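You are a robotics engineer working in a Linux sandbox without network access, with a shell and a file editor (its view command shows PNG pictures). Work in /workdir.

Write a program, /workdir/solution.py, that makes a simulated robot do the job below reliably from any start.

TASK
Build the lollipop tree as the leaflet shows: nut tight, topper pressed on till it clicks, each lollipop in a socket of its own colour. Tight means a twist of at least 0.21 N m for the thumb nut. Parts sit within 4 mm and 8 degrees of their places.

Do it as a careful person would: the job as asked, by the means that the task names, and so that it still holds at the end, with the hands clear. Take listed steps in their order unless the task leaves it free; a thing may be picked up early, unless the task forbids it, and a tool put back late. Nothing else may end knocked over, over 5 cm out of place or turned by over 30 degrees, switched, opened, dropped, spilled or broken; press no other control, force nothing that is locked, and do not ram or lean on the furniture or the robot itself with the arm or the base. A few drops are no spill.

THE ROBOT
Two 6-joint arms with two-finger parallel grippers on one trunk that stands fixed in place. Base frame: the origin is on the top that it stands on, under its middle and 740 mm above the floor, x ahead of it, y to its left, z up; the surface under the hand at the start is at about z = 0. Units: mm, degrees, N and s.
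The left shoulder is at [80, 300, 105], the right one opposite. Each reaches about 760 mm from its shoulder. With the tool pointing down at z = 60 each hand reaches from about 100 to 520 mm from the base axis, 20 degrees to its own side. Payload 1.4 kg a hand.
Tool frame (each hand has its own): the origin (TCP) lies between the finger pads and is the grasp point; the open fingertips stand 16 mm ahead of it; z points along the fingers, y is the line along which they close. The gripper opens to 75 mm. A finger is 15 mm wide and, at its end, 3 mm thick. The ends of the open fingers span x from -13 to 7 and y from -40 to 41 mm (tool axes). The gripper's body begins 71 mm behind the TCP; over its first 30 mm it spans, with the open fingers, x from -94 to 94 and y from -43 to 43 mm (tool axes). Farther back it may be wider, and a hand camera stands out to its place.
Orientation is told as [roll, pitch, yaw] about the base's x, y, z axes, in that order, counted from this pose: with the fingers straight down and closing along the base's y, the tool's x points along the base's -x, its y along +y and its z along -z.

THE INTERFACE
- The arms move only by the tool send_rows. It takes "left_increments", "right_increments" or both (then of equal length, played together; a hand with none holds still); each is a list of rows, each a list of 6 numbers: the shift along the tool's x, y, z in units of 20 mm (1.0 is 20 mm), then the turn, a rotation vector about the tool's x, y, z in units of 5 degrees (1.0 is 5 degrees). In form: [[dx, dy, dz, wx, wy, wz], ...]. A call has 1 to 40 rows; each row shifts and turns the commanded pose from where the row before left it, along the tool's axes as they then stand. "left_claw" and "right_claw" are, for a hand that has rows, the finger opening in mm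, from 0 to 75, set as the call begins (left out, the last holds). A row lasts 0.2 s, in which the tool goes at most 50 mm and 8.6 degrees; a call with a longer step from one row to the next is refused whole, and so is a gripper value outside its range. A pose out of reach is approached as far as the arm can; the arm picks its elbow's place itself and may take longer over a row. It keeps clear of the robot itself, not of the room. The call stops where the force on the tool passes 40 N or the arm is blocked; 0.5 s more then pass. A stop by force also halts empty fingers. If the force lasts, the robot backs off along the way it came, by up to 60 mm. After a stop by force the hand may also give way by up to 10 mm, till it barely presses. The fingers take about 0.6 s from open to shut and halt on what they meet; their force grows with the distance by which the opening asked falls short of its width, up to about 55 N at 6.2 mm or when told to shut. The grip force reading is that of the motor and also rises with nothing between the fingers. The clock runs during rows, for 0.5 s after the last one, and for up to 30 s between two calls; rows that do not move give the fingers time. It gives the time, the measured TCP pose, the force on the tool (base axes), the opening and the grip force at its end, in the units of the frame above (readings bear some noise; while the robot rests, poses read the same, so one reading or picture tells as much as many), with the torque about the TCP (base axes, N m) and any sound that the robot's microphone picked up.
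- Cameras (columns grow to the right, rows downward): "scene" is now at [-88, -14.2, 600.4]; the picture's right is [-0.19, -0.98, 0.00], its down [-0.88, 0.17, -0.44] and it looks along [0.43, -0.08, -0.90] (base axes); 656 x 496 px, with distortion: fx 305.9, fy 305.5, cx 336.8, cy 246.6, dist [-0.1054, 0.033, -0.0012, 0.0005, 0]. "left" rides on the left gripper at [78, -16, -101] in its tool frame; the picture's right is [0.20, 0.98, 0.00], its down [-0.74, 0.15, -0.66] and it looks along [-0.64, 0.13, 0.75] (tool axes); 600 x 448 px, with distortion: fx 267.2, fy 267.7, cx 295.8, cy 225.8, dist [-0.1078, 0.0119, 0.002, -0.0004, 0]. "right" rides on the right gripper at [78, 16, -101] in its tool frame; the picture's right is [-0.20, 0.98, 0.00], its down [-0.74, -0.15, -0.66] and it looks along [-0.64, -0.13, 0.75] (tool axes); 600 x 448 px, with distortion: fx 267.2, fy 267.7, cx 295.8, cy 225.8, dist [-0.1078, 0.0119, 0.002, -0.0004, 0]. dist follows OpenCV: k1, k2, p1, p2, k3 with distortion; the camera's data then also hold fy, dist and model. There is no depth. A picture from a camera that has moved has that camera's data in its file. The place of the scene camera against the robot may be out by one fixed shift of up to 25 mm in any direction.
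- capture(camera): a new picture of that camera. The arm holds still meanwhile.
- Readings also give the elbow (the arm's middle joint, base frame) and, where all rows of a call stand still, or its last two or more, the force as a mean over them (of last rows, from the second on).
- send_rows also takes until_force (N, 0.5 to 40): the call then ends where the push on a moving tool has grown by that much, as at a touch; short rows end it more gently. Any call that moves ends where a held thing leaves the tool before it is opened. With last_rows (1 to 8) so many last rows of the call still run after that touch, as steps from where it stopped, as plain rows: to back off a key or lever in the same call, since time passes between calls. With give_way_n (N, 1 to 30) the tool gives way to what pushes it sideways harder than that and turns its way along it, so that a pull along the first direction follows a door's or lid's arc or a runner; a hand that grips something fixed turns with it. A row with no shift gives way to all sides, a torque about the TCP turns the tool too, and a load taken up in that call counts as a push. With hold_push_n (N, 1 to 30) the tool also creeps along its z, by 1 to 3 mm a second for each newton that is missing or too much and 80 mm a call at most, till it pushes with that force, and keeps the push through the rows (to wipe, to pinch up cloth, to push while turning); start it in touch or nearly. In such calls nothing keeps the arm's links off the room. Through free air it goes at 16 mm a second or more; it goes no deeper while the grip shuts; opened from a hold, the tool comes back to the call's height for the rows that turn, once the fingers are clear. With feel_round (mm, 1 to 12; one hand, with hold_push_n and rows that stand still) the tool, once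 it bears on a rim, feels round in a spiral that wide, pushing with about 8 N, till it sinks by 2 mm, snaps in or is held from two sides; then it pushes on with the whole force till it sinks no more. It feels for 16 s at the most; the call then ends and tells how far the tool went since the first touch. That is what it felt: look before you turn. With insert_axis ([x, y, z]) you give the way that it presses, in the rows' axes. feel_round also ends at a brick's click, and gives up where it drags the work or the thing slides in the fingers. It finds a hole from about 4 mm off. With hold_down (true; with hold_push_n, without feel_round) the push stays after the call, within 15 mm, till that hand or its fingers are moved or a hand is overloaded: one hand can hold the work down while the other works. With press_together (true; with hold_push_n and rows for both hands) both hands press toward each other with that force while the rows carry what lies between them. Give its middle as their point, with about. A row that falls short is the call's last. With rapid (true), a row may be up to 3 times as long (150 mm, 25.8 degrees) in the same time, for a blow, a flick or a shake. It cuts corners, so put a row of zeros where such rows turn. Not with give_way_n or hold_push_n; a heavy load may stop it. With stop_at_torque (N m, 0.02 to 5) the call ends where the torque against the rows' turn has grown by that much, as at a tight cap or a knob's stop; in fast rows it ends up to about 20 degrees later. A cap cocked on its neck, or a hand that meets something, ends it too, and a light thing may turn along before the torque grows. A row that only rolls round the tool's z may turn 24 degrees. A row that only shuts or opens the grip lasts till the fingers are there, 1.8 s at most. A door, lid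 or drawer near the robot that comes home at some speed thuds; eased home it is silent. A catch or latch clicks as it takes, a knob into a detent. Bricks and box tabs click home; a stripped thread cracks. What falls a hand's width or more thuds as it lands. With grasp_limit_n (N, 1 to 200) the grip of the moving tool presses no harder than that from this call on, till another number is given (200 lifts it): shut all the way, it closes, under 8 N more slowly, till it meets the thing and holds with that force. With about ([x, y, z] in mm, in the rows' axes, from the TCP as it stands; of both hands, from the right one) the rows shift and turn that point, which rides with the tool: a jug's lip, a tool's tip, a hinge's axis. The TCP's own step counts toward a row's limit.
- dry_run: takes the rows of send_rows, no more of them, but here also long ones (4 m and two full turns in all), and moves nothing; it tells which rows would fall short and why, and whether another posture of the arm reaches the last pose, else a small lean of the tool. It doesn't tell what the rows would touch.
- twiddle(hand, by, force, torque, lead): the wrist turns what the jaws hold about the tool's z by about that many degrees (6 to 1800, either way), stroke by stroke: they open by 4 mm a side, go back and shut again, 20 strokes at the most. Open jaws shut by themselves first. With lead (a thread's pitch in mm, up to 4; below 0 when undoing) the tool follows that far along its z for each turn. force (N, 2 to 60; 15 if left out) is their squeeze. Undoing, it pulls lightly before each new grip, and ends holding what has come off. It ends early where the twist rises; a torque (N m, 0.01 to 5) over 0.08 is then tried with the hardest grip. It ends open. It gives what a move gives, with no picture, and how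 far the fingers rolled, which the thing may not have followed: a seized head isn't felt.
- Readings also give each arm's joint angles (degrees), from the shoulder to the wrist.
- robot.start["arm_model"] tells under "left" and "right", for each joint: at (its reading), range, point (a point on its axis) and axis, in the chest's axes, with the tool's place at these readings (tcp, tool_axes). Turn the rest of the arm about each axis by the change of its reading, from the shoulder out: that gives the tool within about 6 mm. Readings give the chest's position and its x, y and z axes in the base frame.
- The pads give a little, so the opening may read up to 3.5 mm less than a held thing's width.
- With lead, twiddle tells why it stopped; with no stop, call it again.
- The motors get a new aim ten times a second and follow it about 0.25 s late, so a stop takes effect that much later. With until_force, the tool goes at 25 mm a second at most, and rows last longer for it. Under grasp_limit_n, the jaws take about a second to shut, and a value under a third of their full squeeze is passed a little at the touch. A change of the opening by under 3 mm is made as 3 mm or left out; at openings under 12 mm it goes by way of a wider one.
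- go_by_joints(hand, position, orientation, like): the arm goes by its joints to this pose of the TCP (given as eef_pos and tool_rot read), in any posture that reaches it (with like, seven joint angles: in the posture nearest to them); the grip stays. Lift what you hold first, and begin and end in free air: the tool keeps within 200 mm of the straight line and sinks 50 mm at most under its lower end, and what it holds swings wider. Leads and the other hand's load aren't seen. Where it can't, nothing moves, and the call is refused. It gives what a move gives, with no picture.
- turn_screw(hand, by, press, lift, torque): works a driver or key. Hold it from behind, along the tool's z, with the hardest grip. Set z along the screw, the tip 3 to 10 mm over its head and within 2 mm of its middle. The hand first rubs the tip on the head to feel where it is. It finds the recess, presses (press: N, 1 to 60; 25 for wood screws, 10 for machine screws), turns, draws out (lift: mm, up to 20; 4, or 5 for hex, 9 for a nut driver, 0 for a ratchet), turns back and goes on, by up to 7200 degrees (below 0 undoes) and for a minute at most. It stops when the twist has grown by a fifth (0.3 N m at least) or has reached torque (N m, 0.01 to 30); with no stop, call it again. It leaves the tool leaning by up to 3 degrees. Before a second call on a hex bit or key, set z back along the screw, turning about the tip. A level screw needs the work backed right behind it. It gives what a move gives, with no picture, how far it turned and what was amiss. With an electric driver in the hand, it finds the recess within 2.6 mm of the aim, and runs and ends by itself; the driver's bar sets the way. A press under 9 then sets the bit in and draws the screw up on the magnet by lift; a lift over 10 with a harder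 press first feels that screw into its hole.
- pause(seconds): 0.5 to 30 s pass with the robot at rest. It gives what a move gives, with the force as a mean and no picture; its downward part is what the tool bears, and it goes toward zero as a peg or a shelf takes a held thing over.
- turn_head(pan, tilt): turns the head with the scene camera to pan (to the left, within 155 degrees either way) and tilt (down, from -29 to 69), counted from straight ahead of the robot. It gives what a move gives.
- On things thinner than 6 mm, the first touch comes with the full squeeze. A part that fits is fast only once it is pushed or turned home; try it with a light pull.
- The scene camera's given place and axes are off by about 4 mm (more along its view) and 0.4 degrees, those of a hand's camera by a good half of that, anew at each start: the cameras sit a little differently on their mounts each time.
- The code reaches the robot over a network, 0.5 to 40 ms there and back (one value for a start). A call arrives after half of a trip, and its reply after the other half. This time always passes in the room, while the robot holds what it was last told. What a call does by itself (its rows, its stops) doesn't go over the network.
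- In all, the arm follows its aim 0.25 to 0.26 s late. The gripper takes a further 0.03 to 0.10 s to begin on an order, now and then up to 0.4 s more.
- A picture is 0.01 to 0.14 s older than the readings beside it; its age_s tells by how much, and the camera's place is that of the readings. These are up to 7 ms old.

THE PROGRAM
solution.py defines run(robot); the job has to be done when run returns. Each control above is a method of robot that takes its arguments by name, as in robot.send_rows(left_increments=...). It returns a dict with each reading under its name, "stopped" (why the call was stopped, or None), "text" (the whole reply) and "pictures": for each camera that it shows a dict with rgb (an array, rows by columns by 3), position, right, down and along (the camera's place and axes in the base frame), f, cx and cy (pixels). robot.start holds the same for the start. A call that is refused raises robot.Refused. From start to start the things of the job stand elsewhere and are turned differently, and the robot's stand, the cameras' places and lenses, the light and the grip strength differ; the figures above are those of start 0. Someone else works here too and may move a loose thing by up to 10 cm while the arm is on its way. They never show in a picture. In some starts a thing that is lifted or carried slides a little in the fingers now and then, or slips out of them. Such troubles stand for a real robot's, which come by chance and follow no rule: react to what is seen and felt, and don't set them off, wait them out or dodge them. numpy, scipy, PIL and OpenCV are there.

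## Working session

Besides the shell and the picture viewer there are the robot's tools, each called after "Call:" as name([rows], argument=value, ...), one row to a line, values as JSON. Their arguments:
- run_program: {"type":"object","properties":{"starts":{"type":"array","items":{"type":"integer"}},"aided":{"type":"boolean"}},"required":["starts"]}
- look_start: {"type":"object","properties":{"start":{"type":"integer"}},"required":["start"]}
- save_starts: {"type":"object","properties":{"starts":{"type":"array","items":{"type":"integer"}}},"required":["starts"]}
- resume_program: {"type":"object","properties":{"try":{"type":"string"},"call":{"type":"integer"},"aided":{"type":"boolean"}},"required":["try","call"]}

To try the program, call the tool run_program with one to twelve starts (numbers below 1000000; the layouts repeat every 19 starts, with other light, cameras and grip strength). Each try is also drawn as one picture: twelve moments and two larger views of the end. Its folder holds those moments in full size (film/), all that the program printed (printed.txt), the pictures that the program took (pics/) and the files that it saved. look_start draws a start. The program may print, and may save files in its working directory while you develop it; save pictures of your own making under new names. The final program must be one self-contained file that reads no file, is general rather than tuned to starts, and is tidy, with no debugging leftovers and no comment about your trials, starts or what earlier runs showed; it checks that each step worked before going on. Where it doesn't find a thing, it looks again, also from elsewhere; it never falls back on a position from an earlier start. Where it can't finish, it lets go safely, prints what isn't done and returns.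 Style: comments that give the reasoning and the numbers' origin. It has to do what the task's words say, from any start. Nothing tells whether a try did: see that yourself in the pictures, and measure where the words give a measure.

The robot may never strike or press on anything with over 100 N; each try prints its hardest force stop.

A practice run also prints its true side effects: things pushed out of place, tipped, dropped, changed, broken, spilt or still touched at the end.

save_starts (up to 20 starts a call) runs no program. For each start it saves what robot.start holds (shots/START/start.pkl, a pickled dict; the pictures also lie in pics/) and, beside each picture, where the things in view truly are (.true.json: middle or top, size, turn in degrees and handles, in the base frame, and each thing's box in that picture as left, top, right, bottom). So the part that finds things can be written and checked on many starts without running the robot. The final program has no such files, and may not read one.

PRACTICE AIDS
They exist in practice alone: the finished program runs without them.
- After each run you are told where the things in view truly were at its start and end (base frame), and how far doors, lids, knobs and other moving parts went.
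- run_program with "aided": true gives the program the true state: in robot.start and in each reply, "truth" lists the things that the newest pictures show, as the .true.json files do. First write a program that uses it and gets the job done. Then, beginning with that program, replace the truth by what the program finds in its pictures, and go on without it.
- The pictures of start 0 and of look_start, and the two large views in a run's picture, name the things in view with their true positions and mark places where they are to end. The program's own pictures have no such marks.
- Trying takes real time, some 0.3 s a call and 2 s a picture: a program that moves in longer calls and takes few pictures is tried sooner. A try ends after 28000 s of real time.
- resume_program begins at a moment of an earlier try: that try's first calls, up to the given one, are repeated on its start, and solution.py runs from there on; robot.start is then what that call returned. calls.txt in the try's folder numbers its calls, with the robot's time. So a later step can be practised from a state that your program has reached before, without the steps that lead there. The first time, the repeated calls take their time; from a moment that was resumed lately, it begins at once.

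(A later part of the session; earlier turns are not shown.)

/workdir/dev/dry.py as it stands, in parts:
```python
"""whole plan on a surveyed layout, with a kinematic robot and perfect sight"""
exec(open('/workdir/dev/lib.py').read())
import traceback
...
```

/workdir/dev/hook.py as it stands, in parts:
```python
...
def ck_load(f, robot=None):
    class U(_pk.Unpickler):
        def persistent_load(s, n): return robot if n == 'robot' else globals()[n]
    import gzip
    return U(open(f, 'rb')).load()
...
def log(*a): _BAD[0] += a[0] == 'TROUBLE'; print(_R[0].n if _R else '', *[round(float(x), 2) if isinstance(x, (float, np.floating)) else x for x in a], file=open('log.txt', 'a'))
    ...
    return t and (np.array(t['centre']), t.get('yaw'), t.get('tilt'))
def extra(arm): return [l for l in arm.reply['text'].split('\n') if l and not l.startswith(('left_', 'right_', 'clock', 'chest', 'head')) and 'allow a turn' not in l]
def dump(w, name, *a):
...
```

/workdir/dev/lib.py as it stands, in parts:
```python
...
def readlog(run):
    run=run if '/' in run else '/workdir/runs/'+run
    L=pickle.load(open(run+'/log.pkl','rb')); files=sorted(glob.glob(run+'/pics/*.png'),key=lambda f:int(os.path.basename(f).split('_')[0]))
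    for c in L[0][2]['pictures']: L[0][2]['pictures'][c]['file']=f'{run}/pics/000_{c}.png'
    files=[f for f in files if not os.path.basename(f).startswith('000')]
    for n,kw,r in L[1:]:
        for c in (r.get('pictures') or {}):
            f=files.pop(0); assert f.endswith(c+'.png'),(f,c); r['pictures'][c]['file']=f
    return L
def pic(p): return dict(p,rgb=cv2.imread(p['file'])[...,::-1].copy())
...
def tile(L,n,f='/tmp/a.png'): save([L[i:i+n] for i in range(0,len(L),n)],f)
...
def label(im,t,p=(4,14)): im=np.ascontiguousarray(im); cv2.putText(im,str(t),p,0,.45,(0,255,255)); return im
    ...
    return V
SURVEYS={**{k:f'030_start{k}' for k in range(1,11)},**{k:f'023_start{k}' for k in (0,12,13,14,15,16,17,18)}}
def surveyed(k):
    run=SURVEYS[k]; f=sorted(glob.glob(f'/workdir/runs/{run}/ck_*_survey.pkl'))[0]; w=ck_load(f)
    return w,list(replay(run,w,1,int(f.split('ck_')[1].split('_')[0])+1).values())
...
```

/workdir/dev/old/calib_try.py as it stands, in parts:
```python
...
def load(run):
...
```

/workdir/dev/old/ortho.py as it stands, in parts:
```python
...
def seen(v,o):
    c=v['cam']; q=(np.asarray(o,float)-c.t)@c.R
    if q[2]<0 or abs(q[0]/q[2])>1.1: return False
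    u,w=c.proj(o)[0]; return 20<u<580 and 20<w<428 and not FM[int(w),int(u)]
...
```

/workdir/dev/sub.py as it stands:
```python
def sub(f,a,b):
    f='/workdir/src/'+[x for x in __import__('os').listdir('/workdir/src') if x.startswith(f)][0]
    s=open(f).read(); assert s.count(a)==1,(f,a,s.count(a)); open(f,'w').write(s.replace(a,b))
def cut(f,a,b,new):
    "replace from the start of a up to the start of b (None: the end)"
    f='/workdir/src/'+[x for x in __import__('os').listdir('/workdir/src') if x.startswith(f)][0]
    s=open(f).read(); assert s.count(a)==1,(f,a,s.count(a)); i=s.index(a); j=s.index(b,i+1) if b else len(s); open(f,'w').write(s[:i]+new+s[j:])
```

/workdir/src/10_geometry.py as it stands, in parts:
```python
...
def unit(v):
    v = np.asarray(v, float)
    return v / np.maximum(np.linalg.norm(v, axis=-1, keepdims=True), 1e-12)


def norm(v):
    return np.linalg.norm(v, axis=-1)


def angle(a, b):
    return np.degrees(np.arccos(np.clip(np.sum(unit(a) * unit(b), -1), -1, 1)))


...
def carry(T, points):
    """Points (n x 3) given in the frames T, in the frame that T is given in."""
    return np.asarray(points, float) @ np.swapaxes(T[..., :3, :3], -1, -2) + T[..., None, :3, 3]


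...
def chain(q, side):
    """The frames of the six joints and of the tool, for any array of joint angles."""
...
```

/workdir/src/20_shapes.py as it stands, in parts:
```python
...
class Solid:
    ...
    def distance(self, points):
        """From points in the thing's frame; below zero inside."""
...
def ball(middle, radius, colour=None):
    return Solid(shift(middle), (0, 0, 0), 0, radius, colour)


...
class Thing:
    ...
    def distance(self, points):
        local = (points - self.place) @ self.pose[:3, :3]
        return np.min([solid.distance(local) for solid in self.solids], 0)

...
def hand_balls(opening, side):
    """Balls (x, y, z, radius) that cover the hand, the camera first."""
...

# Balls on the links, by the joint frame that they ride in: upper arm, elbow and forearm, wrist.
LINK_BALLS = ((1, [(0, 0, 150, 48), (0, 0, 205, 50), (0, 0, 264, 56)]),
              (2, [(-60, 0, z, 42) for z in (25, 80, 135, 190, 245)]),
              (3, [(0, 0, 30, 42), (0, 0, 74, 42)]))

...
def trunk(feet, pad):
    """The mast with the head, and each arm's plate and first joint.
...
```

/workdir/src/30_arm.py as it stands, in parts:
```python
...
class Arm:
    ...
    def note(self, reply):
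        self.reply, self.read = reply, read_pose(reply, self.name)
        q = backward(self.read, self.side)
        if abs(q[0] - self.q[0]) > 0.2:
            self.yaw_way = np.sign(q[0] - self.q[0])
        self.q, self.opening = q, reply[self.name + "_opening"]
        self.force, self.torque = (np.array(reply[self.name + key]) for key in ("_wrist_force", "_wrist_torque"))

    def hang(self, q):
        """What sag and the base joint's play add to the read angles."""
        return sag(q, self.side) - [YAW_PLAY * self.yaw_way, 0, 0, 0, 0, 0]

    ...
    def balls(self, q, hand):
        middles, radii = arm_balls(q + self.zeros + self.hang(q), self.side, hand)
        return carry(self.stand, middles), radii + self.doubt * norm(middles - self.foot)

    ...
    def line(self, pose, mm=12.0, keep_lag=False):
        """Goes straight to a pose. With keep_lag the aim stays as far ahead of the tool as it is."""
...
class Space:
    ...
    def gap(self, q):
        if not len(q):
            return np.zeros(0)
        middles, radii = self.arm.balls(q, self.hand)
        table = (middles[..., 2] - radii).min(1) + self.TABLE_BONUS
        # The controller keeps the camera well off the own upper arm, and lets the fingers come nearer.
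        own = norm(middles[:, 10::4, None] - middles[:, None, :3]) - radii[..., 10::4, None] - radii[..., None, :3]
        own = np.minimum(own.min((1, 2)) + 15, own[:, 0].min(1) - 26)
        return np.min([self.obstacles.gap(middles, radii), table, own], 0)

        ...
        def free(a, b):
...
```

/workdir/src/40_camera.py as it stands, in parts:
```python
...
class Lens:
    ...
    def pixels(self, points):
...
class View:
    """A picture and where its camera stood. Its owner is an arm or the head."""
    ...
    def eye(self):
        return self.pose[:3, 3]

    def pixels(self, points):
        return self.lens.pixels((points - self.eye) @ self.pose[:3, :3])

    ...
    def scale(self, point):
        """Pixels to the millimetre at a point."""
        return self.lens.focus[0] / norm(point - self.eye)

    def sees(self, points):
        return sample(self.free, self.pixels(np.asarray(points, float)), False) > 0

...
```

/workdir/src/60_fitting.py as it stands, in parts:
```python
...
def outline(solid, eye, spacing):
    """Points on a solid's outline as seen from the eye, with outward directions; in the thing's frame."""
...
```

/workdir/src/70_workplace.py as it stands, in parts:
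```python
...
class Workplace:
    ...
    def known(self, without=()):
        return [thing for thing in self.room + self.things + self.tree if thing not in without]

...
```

```bash
cd /workdir; cat > /tmp/t14.py <<'E'
exec(open('/workdir/dev/lib.py').read())
import re,collections
C=collections.Counter()
for run in sorted(glob.glob('/workdir/runs/%s_start*'%sys.argv[1])):
    L=pickle.load(open(run+'/log.pkl','rb')); w=None; n=0
    for i,(name,kw,r) in enumerate(L):
        for l in r.get('text','').split('\n'):
            if not l.startswith(('left_','right_','clock','chest','head')) and 'allow a turn' not in l: C[re.sub(r'[-\d.]+','#',l)[:110]]+=1
        m=[l for l in r.get('text','').split('\n') if 'leant' in l]
        if m:
            w=w or ck_load(sorted(glob.glob(run+'/ck_*_survey.pkl'))[0]); n+=1
            if n>6: continue
            for a in w.arms: a.note(r)
            arm=w.arms['right' in m[0]]; mid,rad=arm.balls(arm.q,hand_balls(arm.opening,arm.side))
            g=sorted((round(float((t.distance(mid[:10])-rad[:10]).min())),t.name,int((t.distance(mid[:10])-rad[:10]).argmin())) for t in w.known() if t.kind!='trunk' or norm(t.place-arm.foot)>50)[:2]
            print(run[14:],i,m[0],arm.q.round(),'elbow',mid[2].round(),'wrist',mid[7].round(),g,'wall y',round(w.table[1,3]+620))
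for k,v in C.most_common(): print(v,k)
E
python /tmp/t14.py 031
```

```text
031_start13 1180 the left forearm leant on something, up to 22 N [-97. -15. 147.  29. -66.  58.] elbow [ 43. 351. 359.] wrist [ 22. 131. 238.] [(26, 'trunk', 9), (134, 'orange lollipop', 9)] wall y 740
031_start13 1183 the left forearm leant on something, up to 20 N [-97. -15. 147.  29. -66.  58.] elbow [ 43. 351. 359.] wrist [ 22. 131. 238.] [(26, 'trunk', 9), (134, 'orange lollipop', 9)] wall y 740
031_start13 1184 the left forearm leant on something, up to 20 N [-97. -15. 147.  29. -66.  58.] elbow [ 43. 351. 359.] wrist [ 22. 131. 238.] [(26, 'trunk', 9), (134, 'orange lollipop', 9)] wall y 740
031_start13 1185 the left forearm leant on something, up to 20 N [-97. -15. 147.  29. -66.  58.] elbow [ 43. 351. 359.] wrist [ 22. 131. 238.] [(26, 'trunk', 9), (134, 'orange lollipop', 9)] wall y 740
031_start13 1186 the left forearm leant on something, up to 20 N [-97. -15. 147.  29. -66.  58.] elbow [ 43. 351. 359.] wrist [ 22. 131. 238.] [(26, 'trunk', 9), (134, 'orange lollipop', 9)] wall y 740
031_start13 1189 the left forearm leant on something, up to 20 N [-97. -15. 147.  29. -66.  58.] elbow [ 43. 351. 359.] wrist [ 22. 131. 238.] [(26, 'trunk', 9), (134, 'orange lollipop', 9)] wall y 740
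031_start14 697 the left forearm leant on something, up to 6 N [-58.  35.  90.  49. -27.  96.] elbow [145. 154. 317.] wrist [275. -41. 223.] [(81, 'large tier', 9), (82, 'base', 9)] wall y 440
031_start14 698 the left forearm leant on something, up to 7 N [-58.  35.  91.  49. -27.  96.] elbow [145. 155. 317.] wrist [275. -40. 222.] [(80, 'large tier', 9), (82, 'base', 9)] wall y 440
031_start14 699 the left forearm leant on something, up to 8 N [-58.  35.  91.  48. -27.  96.] elbow [145. 154. 317.] wrist [275. -40. 222.] [(79, 'large tier', 9), (82, 'base', 9)] wall y 440
031_start14 700 the left forearm leant on something, up to 7 N [-58.  35.  91.  48. -27.  96.] elbow [145. 154. 317.] wrist [275. -40. 221.] [(79, 'large tier', 9), (82, 'base', 9)] wall y 440
031_start14 701 the left forearm leant on something, up to 6 N [-58.  34.  83.  65. -27.  96.] elbow [144. 156. 318.] wrist [279. -48. 257.] [(88, 'base', 9), (114, 'large tier', 9)] wall y 440
031_start15 1193 the left forearm leant on something, up to 10 N [ 39.  38.  78.  67.  13. -74.] elbow [202. 412. 313.] wrist [394. 567. 260.] [(14, 'wall', 7), (110, 'yellow lollipop', 9)] wall y 628
031_start15 1194 the left forearm leant on something, up to 7 N [ 39.  39.  79.  66.  14. -74.] elbow [205. 415. 309.] wrist [396. 568. 249.] [(13, 'wall', 7), (105, 'yellow lollipop', 9)] wall y 628
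031_start15 1195 the left forearm leant on something, up to 24 N [ 39.  40.  78.  66.  14. -74.] elbow [208. 416. 307.] wrist [399. 569. 245.] [(12, 'wall', 7), (104, 'yellow lollipop', 9)] wall y 628
031_start15 1196 the left forearm leant on something, up to 11 N [ 39.  40.  79.  65.  14. -75.] elbow [208. 416. 307.] wrist [398. 569. 244.] [(12, 'wall', 7), (103, 'yellow lollipop', 9)] wall y 628
031_start15 1197 the left forearm leant on something, up to 10 N [ 39.  40.  79.  65.  14. -74.] elbow [207. 416. 308.] wrist [398. 569. 244.] [(12, 'wall', 7), (103, 'yellow lollipop', 9)] wall y 628
031_start15 1198 the left forearm leant on something, up to 9 N [ 39.  40.  79.  65.  14. -74.] elbow [207. 416. 308.] wrist [398. 569. 244.] [(12, 'wall', 7), (103, 'yellow lollipop', 9)] wall y 628
031_start18 483 the left forearm leant on something, up to 11 N [64. 27. 71. 81. -5. 49.] elbow [117. 430. 335.] wrist [223. 658. 359.] [(31, 'wall', 7), (180, 'large tier', 0)] wall y 736
031_start18 494 the left forearm leant on something, up to 21 N [ 60.  31.  71.  78. -10.  51.] elbow [135. 442. 324.] wrist [258. 662. 328.] [(27, 'wall', 7), (172, 'large tier', 0)] wall y 736
031_start18 506 the left forearm leant on something, up to 9 N [ 56.  42.  65.  85. -28.  39.] elbow [166. 468. 296.] wrist [305. 679. 283.] [(10, 'wall', 7), (153, 'large tier', 0)] wall y 736
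031_start18 508 the left forearm leant on something, up to 18 N [ 56.  42.  68.  81. -28.  39.] elbow [167. 470. 294.] wrist [305. 679. 265.] [(10, 'wall', 7), (153, 'large tier', 0)] wall y 736
031_start18 509 the left forearm leant on something, up to 13 N [ 56.  42.  67.  85. -28.  40.] elbow [167. 470. 294.] wrist [305. 680. 271.] [(9, 'wall', 7), (153, 'large tier', 0)] wall y 736
031_start18 510 the left forearm leant on something, up to 13 N [ 50.  27.  65.  82. -31.  53.] elbow [148. 414. 333.] wrist [304. 606. 382.] [(82, 'wall', 9), (171, 'large tier', 0)] wall y 736
031_start3 997 the left forearm leant on something, up to 15 N [ 39.  35.  82.  66.  22. -81.] elbow [178. 414. 319.] wrist [366. 571. 260.] [(18, 'wall', 7), (128, 'red lollipop', 9)] wall y 636
031_start3 998 the left forearm leant on something, up to 7 N [ 40.  35.  77.  75.  22. -81.] elbow [177. 414. 319.] wrist [369. 574. 284.] [(15, 'wall', 7), (151, 'red lollipop', 9)] wall y 636
031_start3 999 the left forearm leant on something, up to 6 N [ 41.  31.  70.  83.  21. -66.] elbow [162. 406. 330.] wrist [353. 571. 343.] [(18, 'wall', 7), (191, 'large tier', 0)] wall y 636
031_start3 1005 the left forearm leant on something, up to 15 N [ 40.  34.  75.  76.  22. -80.] elbow [175. 413. 321.] wrist [367. 574. 297.] [(15, 'wall', 7), (163, 'red lollipop', 9)] wall y 636
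031_start3 1007 the left forearm leant on something, up to 24 N [ 39.  35.  80.  68.  22. -80.] elbow [176. 413. 320.] wrist [366. 572. 272.] [(17, 'wall', 7), (139, 'red lollipop', 9)] wall y 636
031_start3 1008 the left forearm leant on something, up to 8 N [ 40.  35.  77.  75.  23. -80.] elbow [178. 415. 318.] wrist [370. 575. 284.] [(14, 'wall', 7), (150, 'red lollipop', 9)] wall y 636
031_start6 1016 the right forearm leant on something, up to 7 N [ 70.  37.  83.  59.  22. -76.] elbow [ 125. -124.  311.] wrist [202. 105. 239.] [(83, 'trunk', 4), (99, 'small tier', 9)] wall y 840
031_start6 1017 the right forearm leant on something, up to 10 N [ 70.  37.  83.  59.  22. -76.] elbow [ 125. -125.  312.] wrist [203. 104. 238.] [(84, 'trunk', 4), (98, 'small tier', 9)] wall y 840
031_start6 1018 the right forearm leant on something, up to 13 N [ 70.  37.  83.  59.  23. -76.] elbow [ 125. -124.  311.] wrist [203. 104. 238.] [(84, 'trunk', 4), (97, 'small tier', 9)] wall y 840
031_start6 1019 the right forearm leant on something, up to 16 N [ 70.  37.  83.  59.  23. -76.] elbow [ 125. -124.  311.] wrist [202. 104. 237.] [(83, 'trunk', 4), (96, 'small tier', 9)] wall y 840
031_start6 1020 the right forearm leant on something, up to 15 N [ 70.  37.  83.  59.  23. -76.] elbow [ 125. -124.  311.] wrist [202. 105. 237.] [(83, 'trunk', 4), (97, 'small tier', 9)] wall y 840
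031_start6 1021 the right forearm leant on something, up to 15 N [ 70.  40.  75.  76.  23. -76.] elbow [ 129. -116.  304.] wrist [210. 117. 252.] [(84, 'trunk', 2), (113, 'small tier', 9)] wall y 840
3676 taken
574 stops so far: #, the hardest at # N
347 stops so far: #
61 the left forearm leant on something, up to # N
12 heard: snap
7 stopped in row # (left hand): the arm was blocked; the commanded pose is now the measured one
6 the right forearm leant on something, up to # N
2 stopped in row # (left hand): the held thing left the tool; the commanded pose is now the measured one
2 stopped in row # (left hand): the arm was blocked (forearm on something outside); the commanded pose is now th
1 left hand out of reach, approached as far as the arm can: row # (row #: the arm would meet the other arm; shor
1 stopped in row # (left hand): the force on the tool passed its limit at # N (the readings are from after the s
1 right hand out of reach, approached as far as the arm can: row # (row #: the arm would meet the other arm; sho
1 right hand out of reach, approached as far as the arm can: row # (row #: joint # at its end (# is at the shoul
1 stopped in row # (right hand): the held thing left the tool; the commanded pose is now the measured one
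```

```bash
cd /workdir; cat > /tmp/t15.py <<'E'
exec(open('/workdir/dev/lib.py').read())
rows=[]
def overlay(v,w,arm,size=400,half=190):
    F=chain(arm.q+arm.zeros+arm.hang(arm.q),arm.side); c=(arm.stand@F[4])[:3,3]; u=v.pixels(c); s=size/2/(half*v.scale(c))
    im=cv2.warpAffine(v.rgb,np.array([[s,0,size/2-s*u[0]],[0,s,size/2-s*u[1]]]),(size,size),flags=cv2.INTER_CUBIC)
    im=(255*(im/255.)**0.55).astype(np.uint8)
    mid,rad=arm.balls(arm.q,hand_balls(arm.opening,arm.side))
    for m,r in list(zip(mid,rad))[3:10]+list(zip(mid,rad))[-3:]:
        P,_=outline(ball(m,r),v.eye,5); cv2.polylines(im,[((v.pixels(P)-u)*s+size/2).round().astype(np.int32)],True,(0,255,255),1)
    for k,col in enumerate([(255,0,0),(0,255,0),(0,0,255)]):
        a,b=((v.pixels(carry(arm.stand@F[3],[74.1*Z,74.1*Z+80*np.eye(3)[k]]))-u)*s+size/2).round().astype(int); cv2.line(im,tuple(a.tolist()),tuple(b.tolist()),col,1)
    return im
if __name__=='__main__':
  out=[]
  for run in ['031_start18','031_start13']:
    L=readlog(run); w=ck_load(sorted(glob.glob('/workdir/runs/'+run+'/ck_*_survey.pkl'))[0]); seen=[]
    for i,(n,kw,r) in enumerate(L):
        if n=='send_rows': [a.note(r) for a in w.arms]
        if n=='capture' and i>70:
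            c=kw['camera']; v=None
            for arm in w.arms:
                if c==arm.name: continue
                v=v or View(pic(r['pictures'][c]),w.head if c=='scene' else w.arms[c=='right'])
                F=arm.stand@chain(arm.q,arm.side)[3]; p=carry(F,[40*Z])[0]; uv=v.pixels(p)
                d=unit(v.eye-p)@F[:3,:3]
                if v.sees(p) and (uv>70).all() and (uv<v.lens.size-70).all() and norm(v.eye-p)>230 and all(angle(d,e)>25 for e in seen):
                    seen.append(d); out.append(label(overlay(v,w,arm),f'{run[9:]} {i} {d.round(1)}'))
  print(len(out)); tile(out[:9],3)
E
python /tmp/t15.py
```

```text
14
```

View /tmp/a.png

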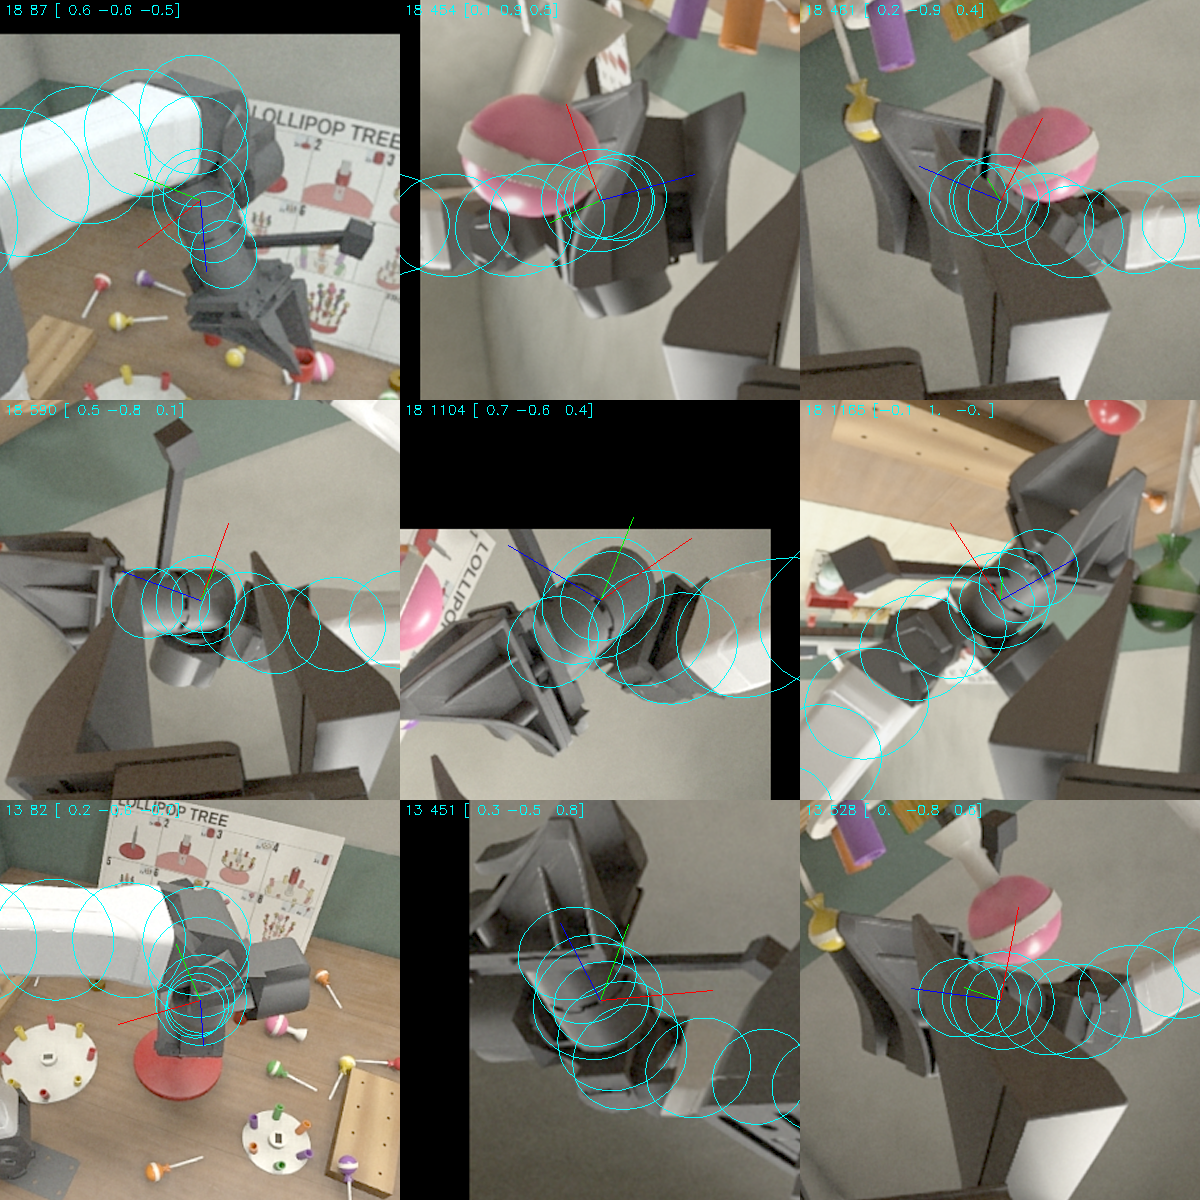

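```bash
cd /workdir; cat > /tmp/e7.py <<'E'
exec(open('/workdir/dev/sub.py').read())
sub('20','(3, [(0, 0, 30, 42), (0, 0, 74, 42)]))','(3, [(0, 0, 30, 42), (0, 0, 74, 42), (-70, 0, 74, 42)]))')
sub('20','upper arm, elbow and forearm, wrist.','upper arm and elbow, forearm, wrist and its motor.')
sub('30','''        own = norm(middles[:, 10::4, None] - middles[:, None, :3]) - radii[..., 10::4, None] - radii[..., None, :3]
''','''        hand = slice(-len(self.hand), None, 4)
        own = norm(middles[:, hand, None] - middles[:, None, :3]) - radii[..., hand, None] - radii[..., None, :3]
''')
E
python /tmp/e7.py; cat > /tmp/t16.py <<'E'
exec(open('/workdir/dev/lib.py').read())
for run in sorted(glob.glob('/workdir/runs/%s_start*'%sys.argv[1])):
    L=pickle.load(open(run+'/log.pkl','rb')); f=sorted(glob.glob(run+'/ck_*_survey.pkl'))[0]; w=ck_load(f); last=-9; free={}
    room=[t for t in w.known() if t.kind in('wall','leaflet','trunk')]; room=trunk([a.foot for a in w.arms],0)+[t for t in room if t.kind!='trunk']
    for i,(name,kw,r) in enumerate(L):
        if name!='send_rows': continue
        m=[l for l in r.get('text','').split('\n') if 'leant' in l]
        for a in w.arms: a.note(r)
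        arm=w.arms['right' in m[0] if m else 'right_increments' in kw]; other=w.arms[arm is w.arms[0]]
        mid,rad=arm.balls(arm.q,hand_balls(arm.opening,arm.side)); mo,ro=other.balls(other.q,hand_balls(other.opening,other.side))
        g=[(round(float((t.distance(mid[3:11])-rad[3:11]).min())),t.name,3+int((t.distance(mid[3:11])-rad[3:11]).argmin())) for t in room]
        d=norm(mid[3:11,None]-mo)-rad[3:11,None]-ro; g.append((round(d.min()),'arm',tuple(int(x) for x in np.unravel_index(d.argmin(),d.shape)+np.array([3,0]))))
        if m:
            if i>last+3: print(run[14:],i,m[0][-12:],sorted(g)[:2])
            last=i
        elif i>last+2:
            for a,b,c in g: free[b]=min(free.get(b,99),a)
    print('   ',run[14:],'least without leaning',free)
E
python /tmp/t16.py 031
```

```text
    031_start11 least without leaning {'trunk': 26, 'wall': 58, 'leaflet': -12, 'arm': 2}
    031_start12 least without leaning {'trunk': -2, 'wall': 41, 'leaflet': -23, 'arm': -5}
031_start13 1180 , up to 22 N [(-25, 'trunk', 10), (105, 'trunk', 8)]
    031_start13 least without leaning {'trunk': 22, 'wall': -20, 'leaflet': 33, 'arm': 4}
031_start14 697 g, up to 6 N [(141, 'trunk', 3), (202, 'leaflet', 10)]
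    031_start14 least without leaning {'trunk': 22, 'wall': 57, 'leaflet': 1, 'arm': 2}
031_start15 1193 , up to 10 N [(-28, 'wall', 10), (232, 'trunk', 3)]
    031_start15 least without leaning {'trunk': 34, 'wall': -28, 'leaflet': 33, 'arm': 64}
    031_start16 least without leaning {'trunk': -8, 'wall': 36, 'leaflet': -5, 'arm': 15}
    031_start17 least without leaning {'trunk': 32, 'wall': 53, 'leaflet': -17, 'arm': 24}
031_start18 483 , up to 11 N [(-29, 'wall', 10), (233, 'trunk', 3)]
031_start18 494 , up to 21 N [(-28, 'wall', 10), (232, 'trunk', 3)]
031_start18 506 g, up to 9 N [(-29, 'wall', 10), (230, 'trunk', 3)]
031_start18 517 g, up to 9 N [(-30, 'wall', 10), (231, 'trunk', 3)]
031_start18 528 , up to 17 N [(-28, 'wall', 10), (231, 'trunk', 3)]
031_start18 540 , up to 10 N [(-31, 'wall', 10), (232, 'trunk', 3)]
031_start18 550 g, up to 9 N [(-30, 'wall', 10), (231, 'trunk', 3)]
    031_start18 least without leaning {'trunk': 22, 'wall': -5, 'leaflet': 2, 'arm': -19}
031_start3 997 , up to 15 N [(-27, 'wall', 10), (231, 'trunk', 3)]
031_start3 1005 , up to 15 N [(-26, 'wall', 10), (233, 'trunk', 3)]
    031_start3 least without leaning {'trunk': -24, 'wall': -26, 'leaflet': 0, 'arm': 41}
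031_start6 1016 g, up to 7 N [(95, 'trunk', 4), (117, 'trunk', 10)]
    031_start6 least without leaning {'trunk': 20, 'wall': 51, 'leaflet': -6, 'arm': 18}
    031_start7 least without leaning {'trunk': -23, 'wall': -17, 'leaflet': -15, 'arm': 44}
    031_start9 least without leaning {'trunk': -30, 'wall': -17, 'leaflet': 3, 'arm': 14}
```

```bash
cd /workdir; sed -i 's/(-70, 0, 74, 42)/(-60, 0, 74, 41)/' src/20_shapes.py; cat > /tmp/t17.py <<'E'
exec(open('/workdir/dev/lib.py').read())
for run,i in ('031_start14',698),('031_start6',1019):
    L=pickle.load(open('/workdir/runs/'+run+'/log.pkl','rb')); f=max([f for f in glob.glob('/workdir/runs/'+run+'/ck_*') if int(f.split('ck_')[1].split('_')[0])<i],key=lambda f:int(f.split('ck_')[1].split('_')[0])); w=ck_load(f)
    for a in w.arms: a.note(L[i][2])
    arm=w.arms['right_increments' in L[i][1]]; mid,rad=arm.balls(arm.q,hand_balls(arm.opening,arm.side))
    print(run,sorted((round(float((t.distance(mid[:11])-rad[:11]).min())),t.name,int((t.distance(mid[:11])-rad[:11]).argmin())) for t in w.tree)[:2])
E
python /tmp/t17.py
python - <<'E'
import re
s=open('/workdir/dev/lib.py').read()
s=s.replace("SURVEYS={**{k:f'030_start{k}' for k in range(1,11)},**{k:f'023_start{k}' for k in (0,12,13,14,15,16,17,18)}}","SURVEYS={0:'023_start0',**{k:f'030_start{k}' for k in range(1,11)},**{k:f'031_start{k}' for k in (3,6,7,9,11,12,13,14,15,16,17,18)}}")
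open('/workdir/dev/lib.py','w').write(s)
E
sed -i "s/; print('   room'.*$//" dev/dry.py
(timeout 570 python dev/dry.py 0 1 2 3 4 5 6 7 8 > /tmp/d0.txt 2>&1 & timeout 570 python dev/dry.py 9 10 11 12 13 14 15 16 17 18 > /tmp/d1.txt 2>&1; wait); cat /tmp/d0.txt /tmp/d1.txt | grep -v cpu
```

```text
031_start14 [(-10, 'small tier', 10), (20, 'nut', 10)]
031_start6 [(-16, 'yellow lollipop', 10), (21, 'small tier', 10)]
layout 0 []
layout 1 []
layout 2 []
layout 3 ['yellow lollipop']
   yellow lollipop FAIL search['fetch', 'search'] []  0
layout 4 []
layout 5 []
layout 6 []
layout 7 []
layout 8 []
layout 9 []
layout 10 []
layout 11 []
layout 12 []
layout 13 []
layout 14 []
layout 15 []
layout 16 []
layout 17 []
layout 18 []
```

```bash
cd /workdir; cat > /tmp/t18.py <<'E'
import pickle,glob,sys,numpy as np,re
for run in sorted(glob.glob('/workdir/runs/%s_start*'%sys.argv[1])):
    T=open(run+'/log.txt').read().split('\n')
    for j,l in enumerate(T):
        if ' lost ' in l:
            print(run[14:],'|',T[j-1][:70],'|',l,'|',' / '.join(x[:60] for x in T[j+1:j+3]))
E
python /tmp/t18.py 031; grep -c . runs/031_start3/printed.txt; for k in 3 6 7 9 11 12 13 14 15 16 17 18; do grep -h "survey.pkl" runs/031_start$k/log.txt; done
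```

```text
031_start13 | 1163 seen orange lollipop 0.96 [-2.8  1.6  0. ] | 1163 lost ['192 mm rack'] | 1171 seen orange lollipop 0.94 [-2.7  1.8  0. ] / 1175 shut True 0 [0. 0. 1.] 25.0 [-0.2  0.6  0.1 -0.1  0.1  
031_start15 | 198 seen nut 0.06 [ 0.6 -0.2  0.2] | 198 lost ['nut'] | 208 seen nut 0.97 [-0.7 -0.2  0.9] / 214 shut True 0 [0. 0. 1.] 32.0 [ 2.4  0.3 -0.7 -0.3 -0.1 -0
031_start15 | 724 seen red lollipop 0.93 [-0.8  2.7  0. ] | 724 lost ['192 mm rack'] | 732 seen red lollipop 0.94 [-0.6  2.6  0. ] / 736 shut True 0 [0. 0. 1.] 24.8 [ 0.   0.3  0.9 -0.2  0.1  0
031_start3 | 142 seen large tier 0.0 [-1.1 -3.9 -0. ] | 142 lost ['large tier'] | 190 seen large tier 0.84 [-0.5  0.1  0.4] / 196 shut True 0 [0. 0. 1.] 27.0 [ 0.   0.  -0.8 -0.3 -0.3 -0
031_start3 | 791 seen yellow lollipop 0.0 [0. 0. 0.] | 791 lost ['yellow lollipop'] | 801 seen yellow lollipop 0.0 [-0.7 -1.7  0. ] / 801 lost ['yellow lollipop']
031_start3 | 801 seen yellow lollipop 0.0 [-0.7 -1.7  0. ] | 801 lost ['yellow lollipop'] | 811 seen yellow lollipop 0.0 [-0.  0. -0.] / 811 lost ['yellow lollipop']
031_start3 | 811 seen yellow lollipop 0.0 [-0.  0. -0.] | 811 lost ['yellow lollipop'] | 834 seen yellow lollipop 0.82 [-1.2  1.1 -0.4] / 838 shut True -1 [0. 0. 1.] 2.3 [-0.2 -0.1  0.2 -0.1  0.1  0
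031_start6 | 1069 seen purple lollipop 0.0 [0. 0. 0.] | 1069 lost ['purple lollipop'] | 1130 seen purple lollipop 0.95 [2.  0.7 0. ] / 1136 shut True 0 [0. 0. 1.] 25.3 [-0.3  0.2  0.2  0.   0.2  
031_start6 | 1224 seen purple lollipop 0.0 [0. 0. 0.] | 1224 lost ['purple lollipop'] | 1247 seen purple lollipop 0.0 [ 0. -0. -0.] / 1247 lost ['purple lollipop']
031_start6 | 1247 seen purple lollipop 0.0 [ 0. -0. -0.] | 1247 lost ['purple lollipop'] | 1270 seen purple lollipop 0.95 [-0.3  0.4  0. ] / 1276 shut True 0 [0. 0. 1.] 25.1 [ 0.2 -0.4 -0.2  0.   0.1  
031_start7 | 1032 seen green lollipop 0.0 [-1.4  2.   0. ] | 1032 lost ['green lollipop'] | 1041 seen green lollipop 0.79 [-0.6 -0.1 -0.8] / 1047 shut True 0 [0.2 0.3 0.9] 25.2 [-0.2 -1.1 -0.1 -0.1  0.
031_start7 | 1100 seen orange lollipop 0.0 [0. 0. 0.] | 1100 lost ['orange lollipop'] | 1111 seen orange lollipop 0.93 [ 0.8 -2.1  0.7] / 1117 shut True -1 [0. 0. 1.] 0.0 [ 0.1 -0.6 -0.5  0.2 -0.1  
031_start7 | 1131 seen orange lollipop 0.0 [0. 0. 0.] | 1131 lost ['orange lollipop'] | 1140 seen orange lollipop 0.93 [ 1.4 -0.1 -0. ] / 1143 shut True -1 [0. 0. 1.] 2.6 [-0.7 -0.1  0.7  0.1 -0.1  
031_start9 | 188 seen small tier 0.0 [ 0.7  0.  -0. ] | 188 lost ['small tier'] | 198 seen small tier 0.81 [-1.7  0.3 -0.1] / 204 shut True 0 [0. 0. 1.] 26.6 [ 0.2 -0.9 -0.8  0.1  0.1 -0
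031_start9 | 1268 seen orange lollipop 0.9 [-2.2 -3.5  0.1] | 1268 lost ['192 mm rack'] | 1276 seen orange lollipop 0.9 [-2.5 -3.7  0. ] / 1282 shut True 0 [0. 0. 1.] 25.1 [-0.1 -0.2  0.3 -0.1  0.2 -
1
100 ck_100_survey.pkl clock 211 real 678
61 ck_61_survey.pkl clock 104 real 550
60 ck_60_survey.pkl clock 100 real 565
101 ck_101_survey.pkl clock 210 real 722
61 ck_61_survey.pkl clock 110 real 483
61 ck_61_survey.pkl clock 110 real 523
60 ck_60_survey.pkl clock 107 real 521
61 ck_61_survey.pkl clock 116 real 526
60 ck_60_survey.pkl clock 102 real 560
62 ck_62_survey.pkl clock 117 real 563
61 ck_61_survey.pkl clock 114 real 587
62 ck_62_survey.pkl clock 112 real 569
```

```bash
cd /workdir; ls; ls src dev; wc -l src/*.py; cat dev/build.sh; cat dev/hook.py; cat dev/full.py
```

```text
dev
pics
runs
shots
solution.py
src
start0
dev:
build.sh
calls.py
det.py
dims.py
dry.py
e1.py
e2.py
e3.py
e4.py
e5.py
e6.py
e7.py
e8.py
e9.py
exp_survey.py
full.py
hook.py
lib.py
mock.py
mont.py
old
sub.py

src:
00_head.py
10_geometry.py
20_shapes.py
30_arm.py
40_camera.py
50_parts.py
60_fitting.py
65_finding.py
68_calibration.py
70_workplace.py
75_planning.py
80_handling.py
85_building.py
90_job.py
    11 src/00_head.py
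   189 src/10_geometry.py
   151 src/20_shapes.py
   308 src/30_arm.py
   114 src/40_camera.py
    83 src/50_parts.py
   159 src/60_fitting.py
   351 src/65_finding.py
   138 src/68_calibration.py
   217 src/70_workplace.py
   132 src/75_planning.py
   261 src/80_handling.py
   354 src/85_building.py
   158 src/90_job.py
  2626 total
#!/bin/bash
# build.sh [dev files...]
cd /workdir; cat src/*.py > solution.py; for f in "$@"; do cat dev/$f >> solution.py; done; python -c "import ast;ast.parse(open('solution.py').read())" && wc -l solution.py


# ---- dev only ----
import pickle as _pk, time as _tm, os as _os, traceback as _tb
np.set_printoptions(linewidth=200, suppress=True, precision=1)
_CAP, _BAD = [6000, 9], [0]
class Spy:
    def __init__(s, robot):
        s._r = robot; s.start = robot.start; s.Refused = robot.Refused; s.n = 0; s.log = [('start', {}, s._lite(robot.start))]; s.truth = {}; s.t0=_tm.time(); s._see(robot.start)
    def _see(s, r):
        if r.get('truth'): s.truth = r['truth']
    def _lite(s, r):
        r = dict(r)
        if r.get('pictures'): r['pictures'] = {k: {a: b for a, b in p.items() if a != 'rgb'} for k, p in r['pictures'].items()}
        return r
    def __getattr__(s, name):
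        if name.startswith('_'): raise AttributeError(name)
        def call(**kw):
            if _tm.time() - s.t0 > _CAP[0] or _BAD[0] > _CAP[1]: raise KeyboardInterrupt('dev cap')
            r = getattr(s._r, name)(**kw); s.n += 1; s.log.append((name, kw, s._lite(r))); s._see(r)
            return r
        return call
    def dump(s): _pk.dump(s.log, open('log.pkl', 'wb'))
class _P(_pk.Pickler):
    def persistent_id(s, o):
        if isinstance(o, Spy): return 'robot'
        if isinstance(o, type) and globals().get(o.__name__) is o and o.__name__ not in ('Rotation',): return o.__name__
def ck_load(f, robot=None):
    class U(_pk.Unpickler):
        def persistent_load(s, n): return robot if n == 'robot' else globals()[n]
    import gzip
    return U(open(f, 'rb')).load()
def ck(w, name):
    r = w.head.robot; w.dev = None; f = f'ck_{r.n}_{name}.pkl'; cal = getattr(w, 'calibration', None)
    if cal: del w.calibration
    _P(open(f, 'wb')).dump(w)
    log(f, 'clock', round(max(a.reply['clock'] for a in w.arms)), 'real', round(_tm.time() - r.t0))
def _resume(robot):
    if robot.start.get('clock', 0) == 0 and 'left_eef_pos' in robot.start and not _os.path.exists('/workdir/dev/resume.txt'): return None
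    f = open('/workdir/dev/resume.txt').read().strip(); w = ck_load('/workdir/runs/' + f, robot); robot.n = int(f.split('ck_')[1].split('_')[0]); return w
def run(robot):
    robot = Spy(robot); _R.append(robot)
    try: experiment(robot, _resume(robot))
    except KeyboardInterrupt: print('dev cap')
    except Exception: print(_tb.format_exc()[-500:])
    finally: robot.dump()
_R = []
def log(*a): _BAD[0] += a[0] == 'TROUBLE'; print(_R[0].n if _R else '', *[round(float(x), 2) if isinstance(x, (float, np.floating)) else x for x in a], file=open('log.txt', 'a'))
def tru(robot, name, near):
    c = [t for t in robot.truth if t['name'] == name]
    t = min(c, key=lambda t: norm(np.array(t['centre']) - near)) if c else None
    return t and (np.array(t['centre']), t.get('yaw'), t.get('tilt'))
def extra(arm): return [l for l in arm.reply['text'].split('\n') if l and not l.startswith(('left_', 'right_', 'clock', 'chest', 'head')) and 'allow a turn' not in l]
def dump(w, name, *a):
    w.dev = a; r = w.head.robot; cal = w.__dict__.pop('calibration', None); _P(open(f'ck_{r.n}_{name}.pkl', 'wb')).dump(w)
def experiment(robot, w):
    import resource
    main(robot); log('end', round(_tm.time() - robot.t0), 'cpu', round(_tm.process_time()), 'rss', resource.getrusage(0).ru_maxrss // 1000)
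```

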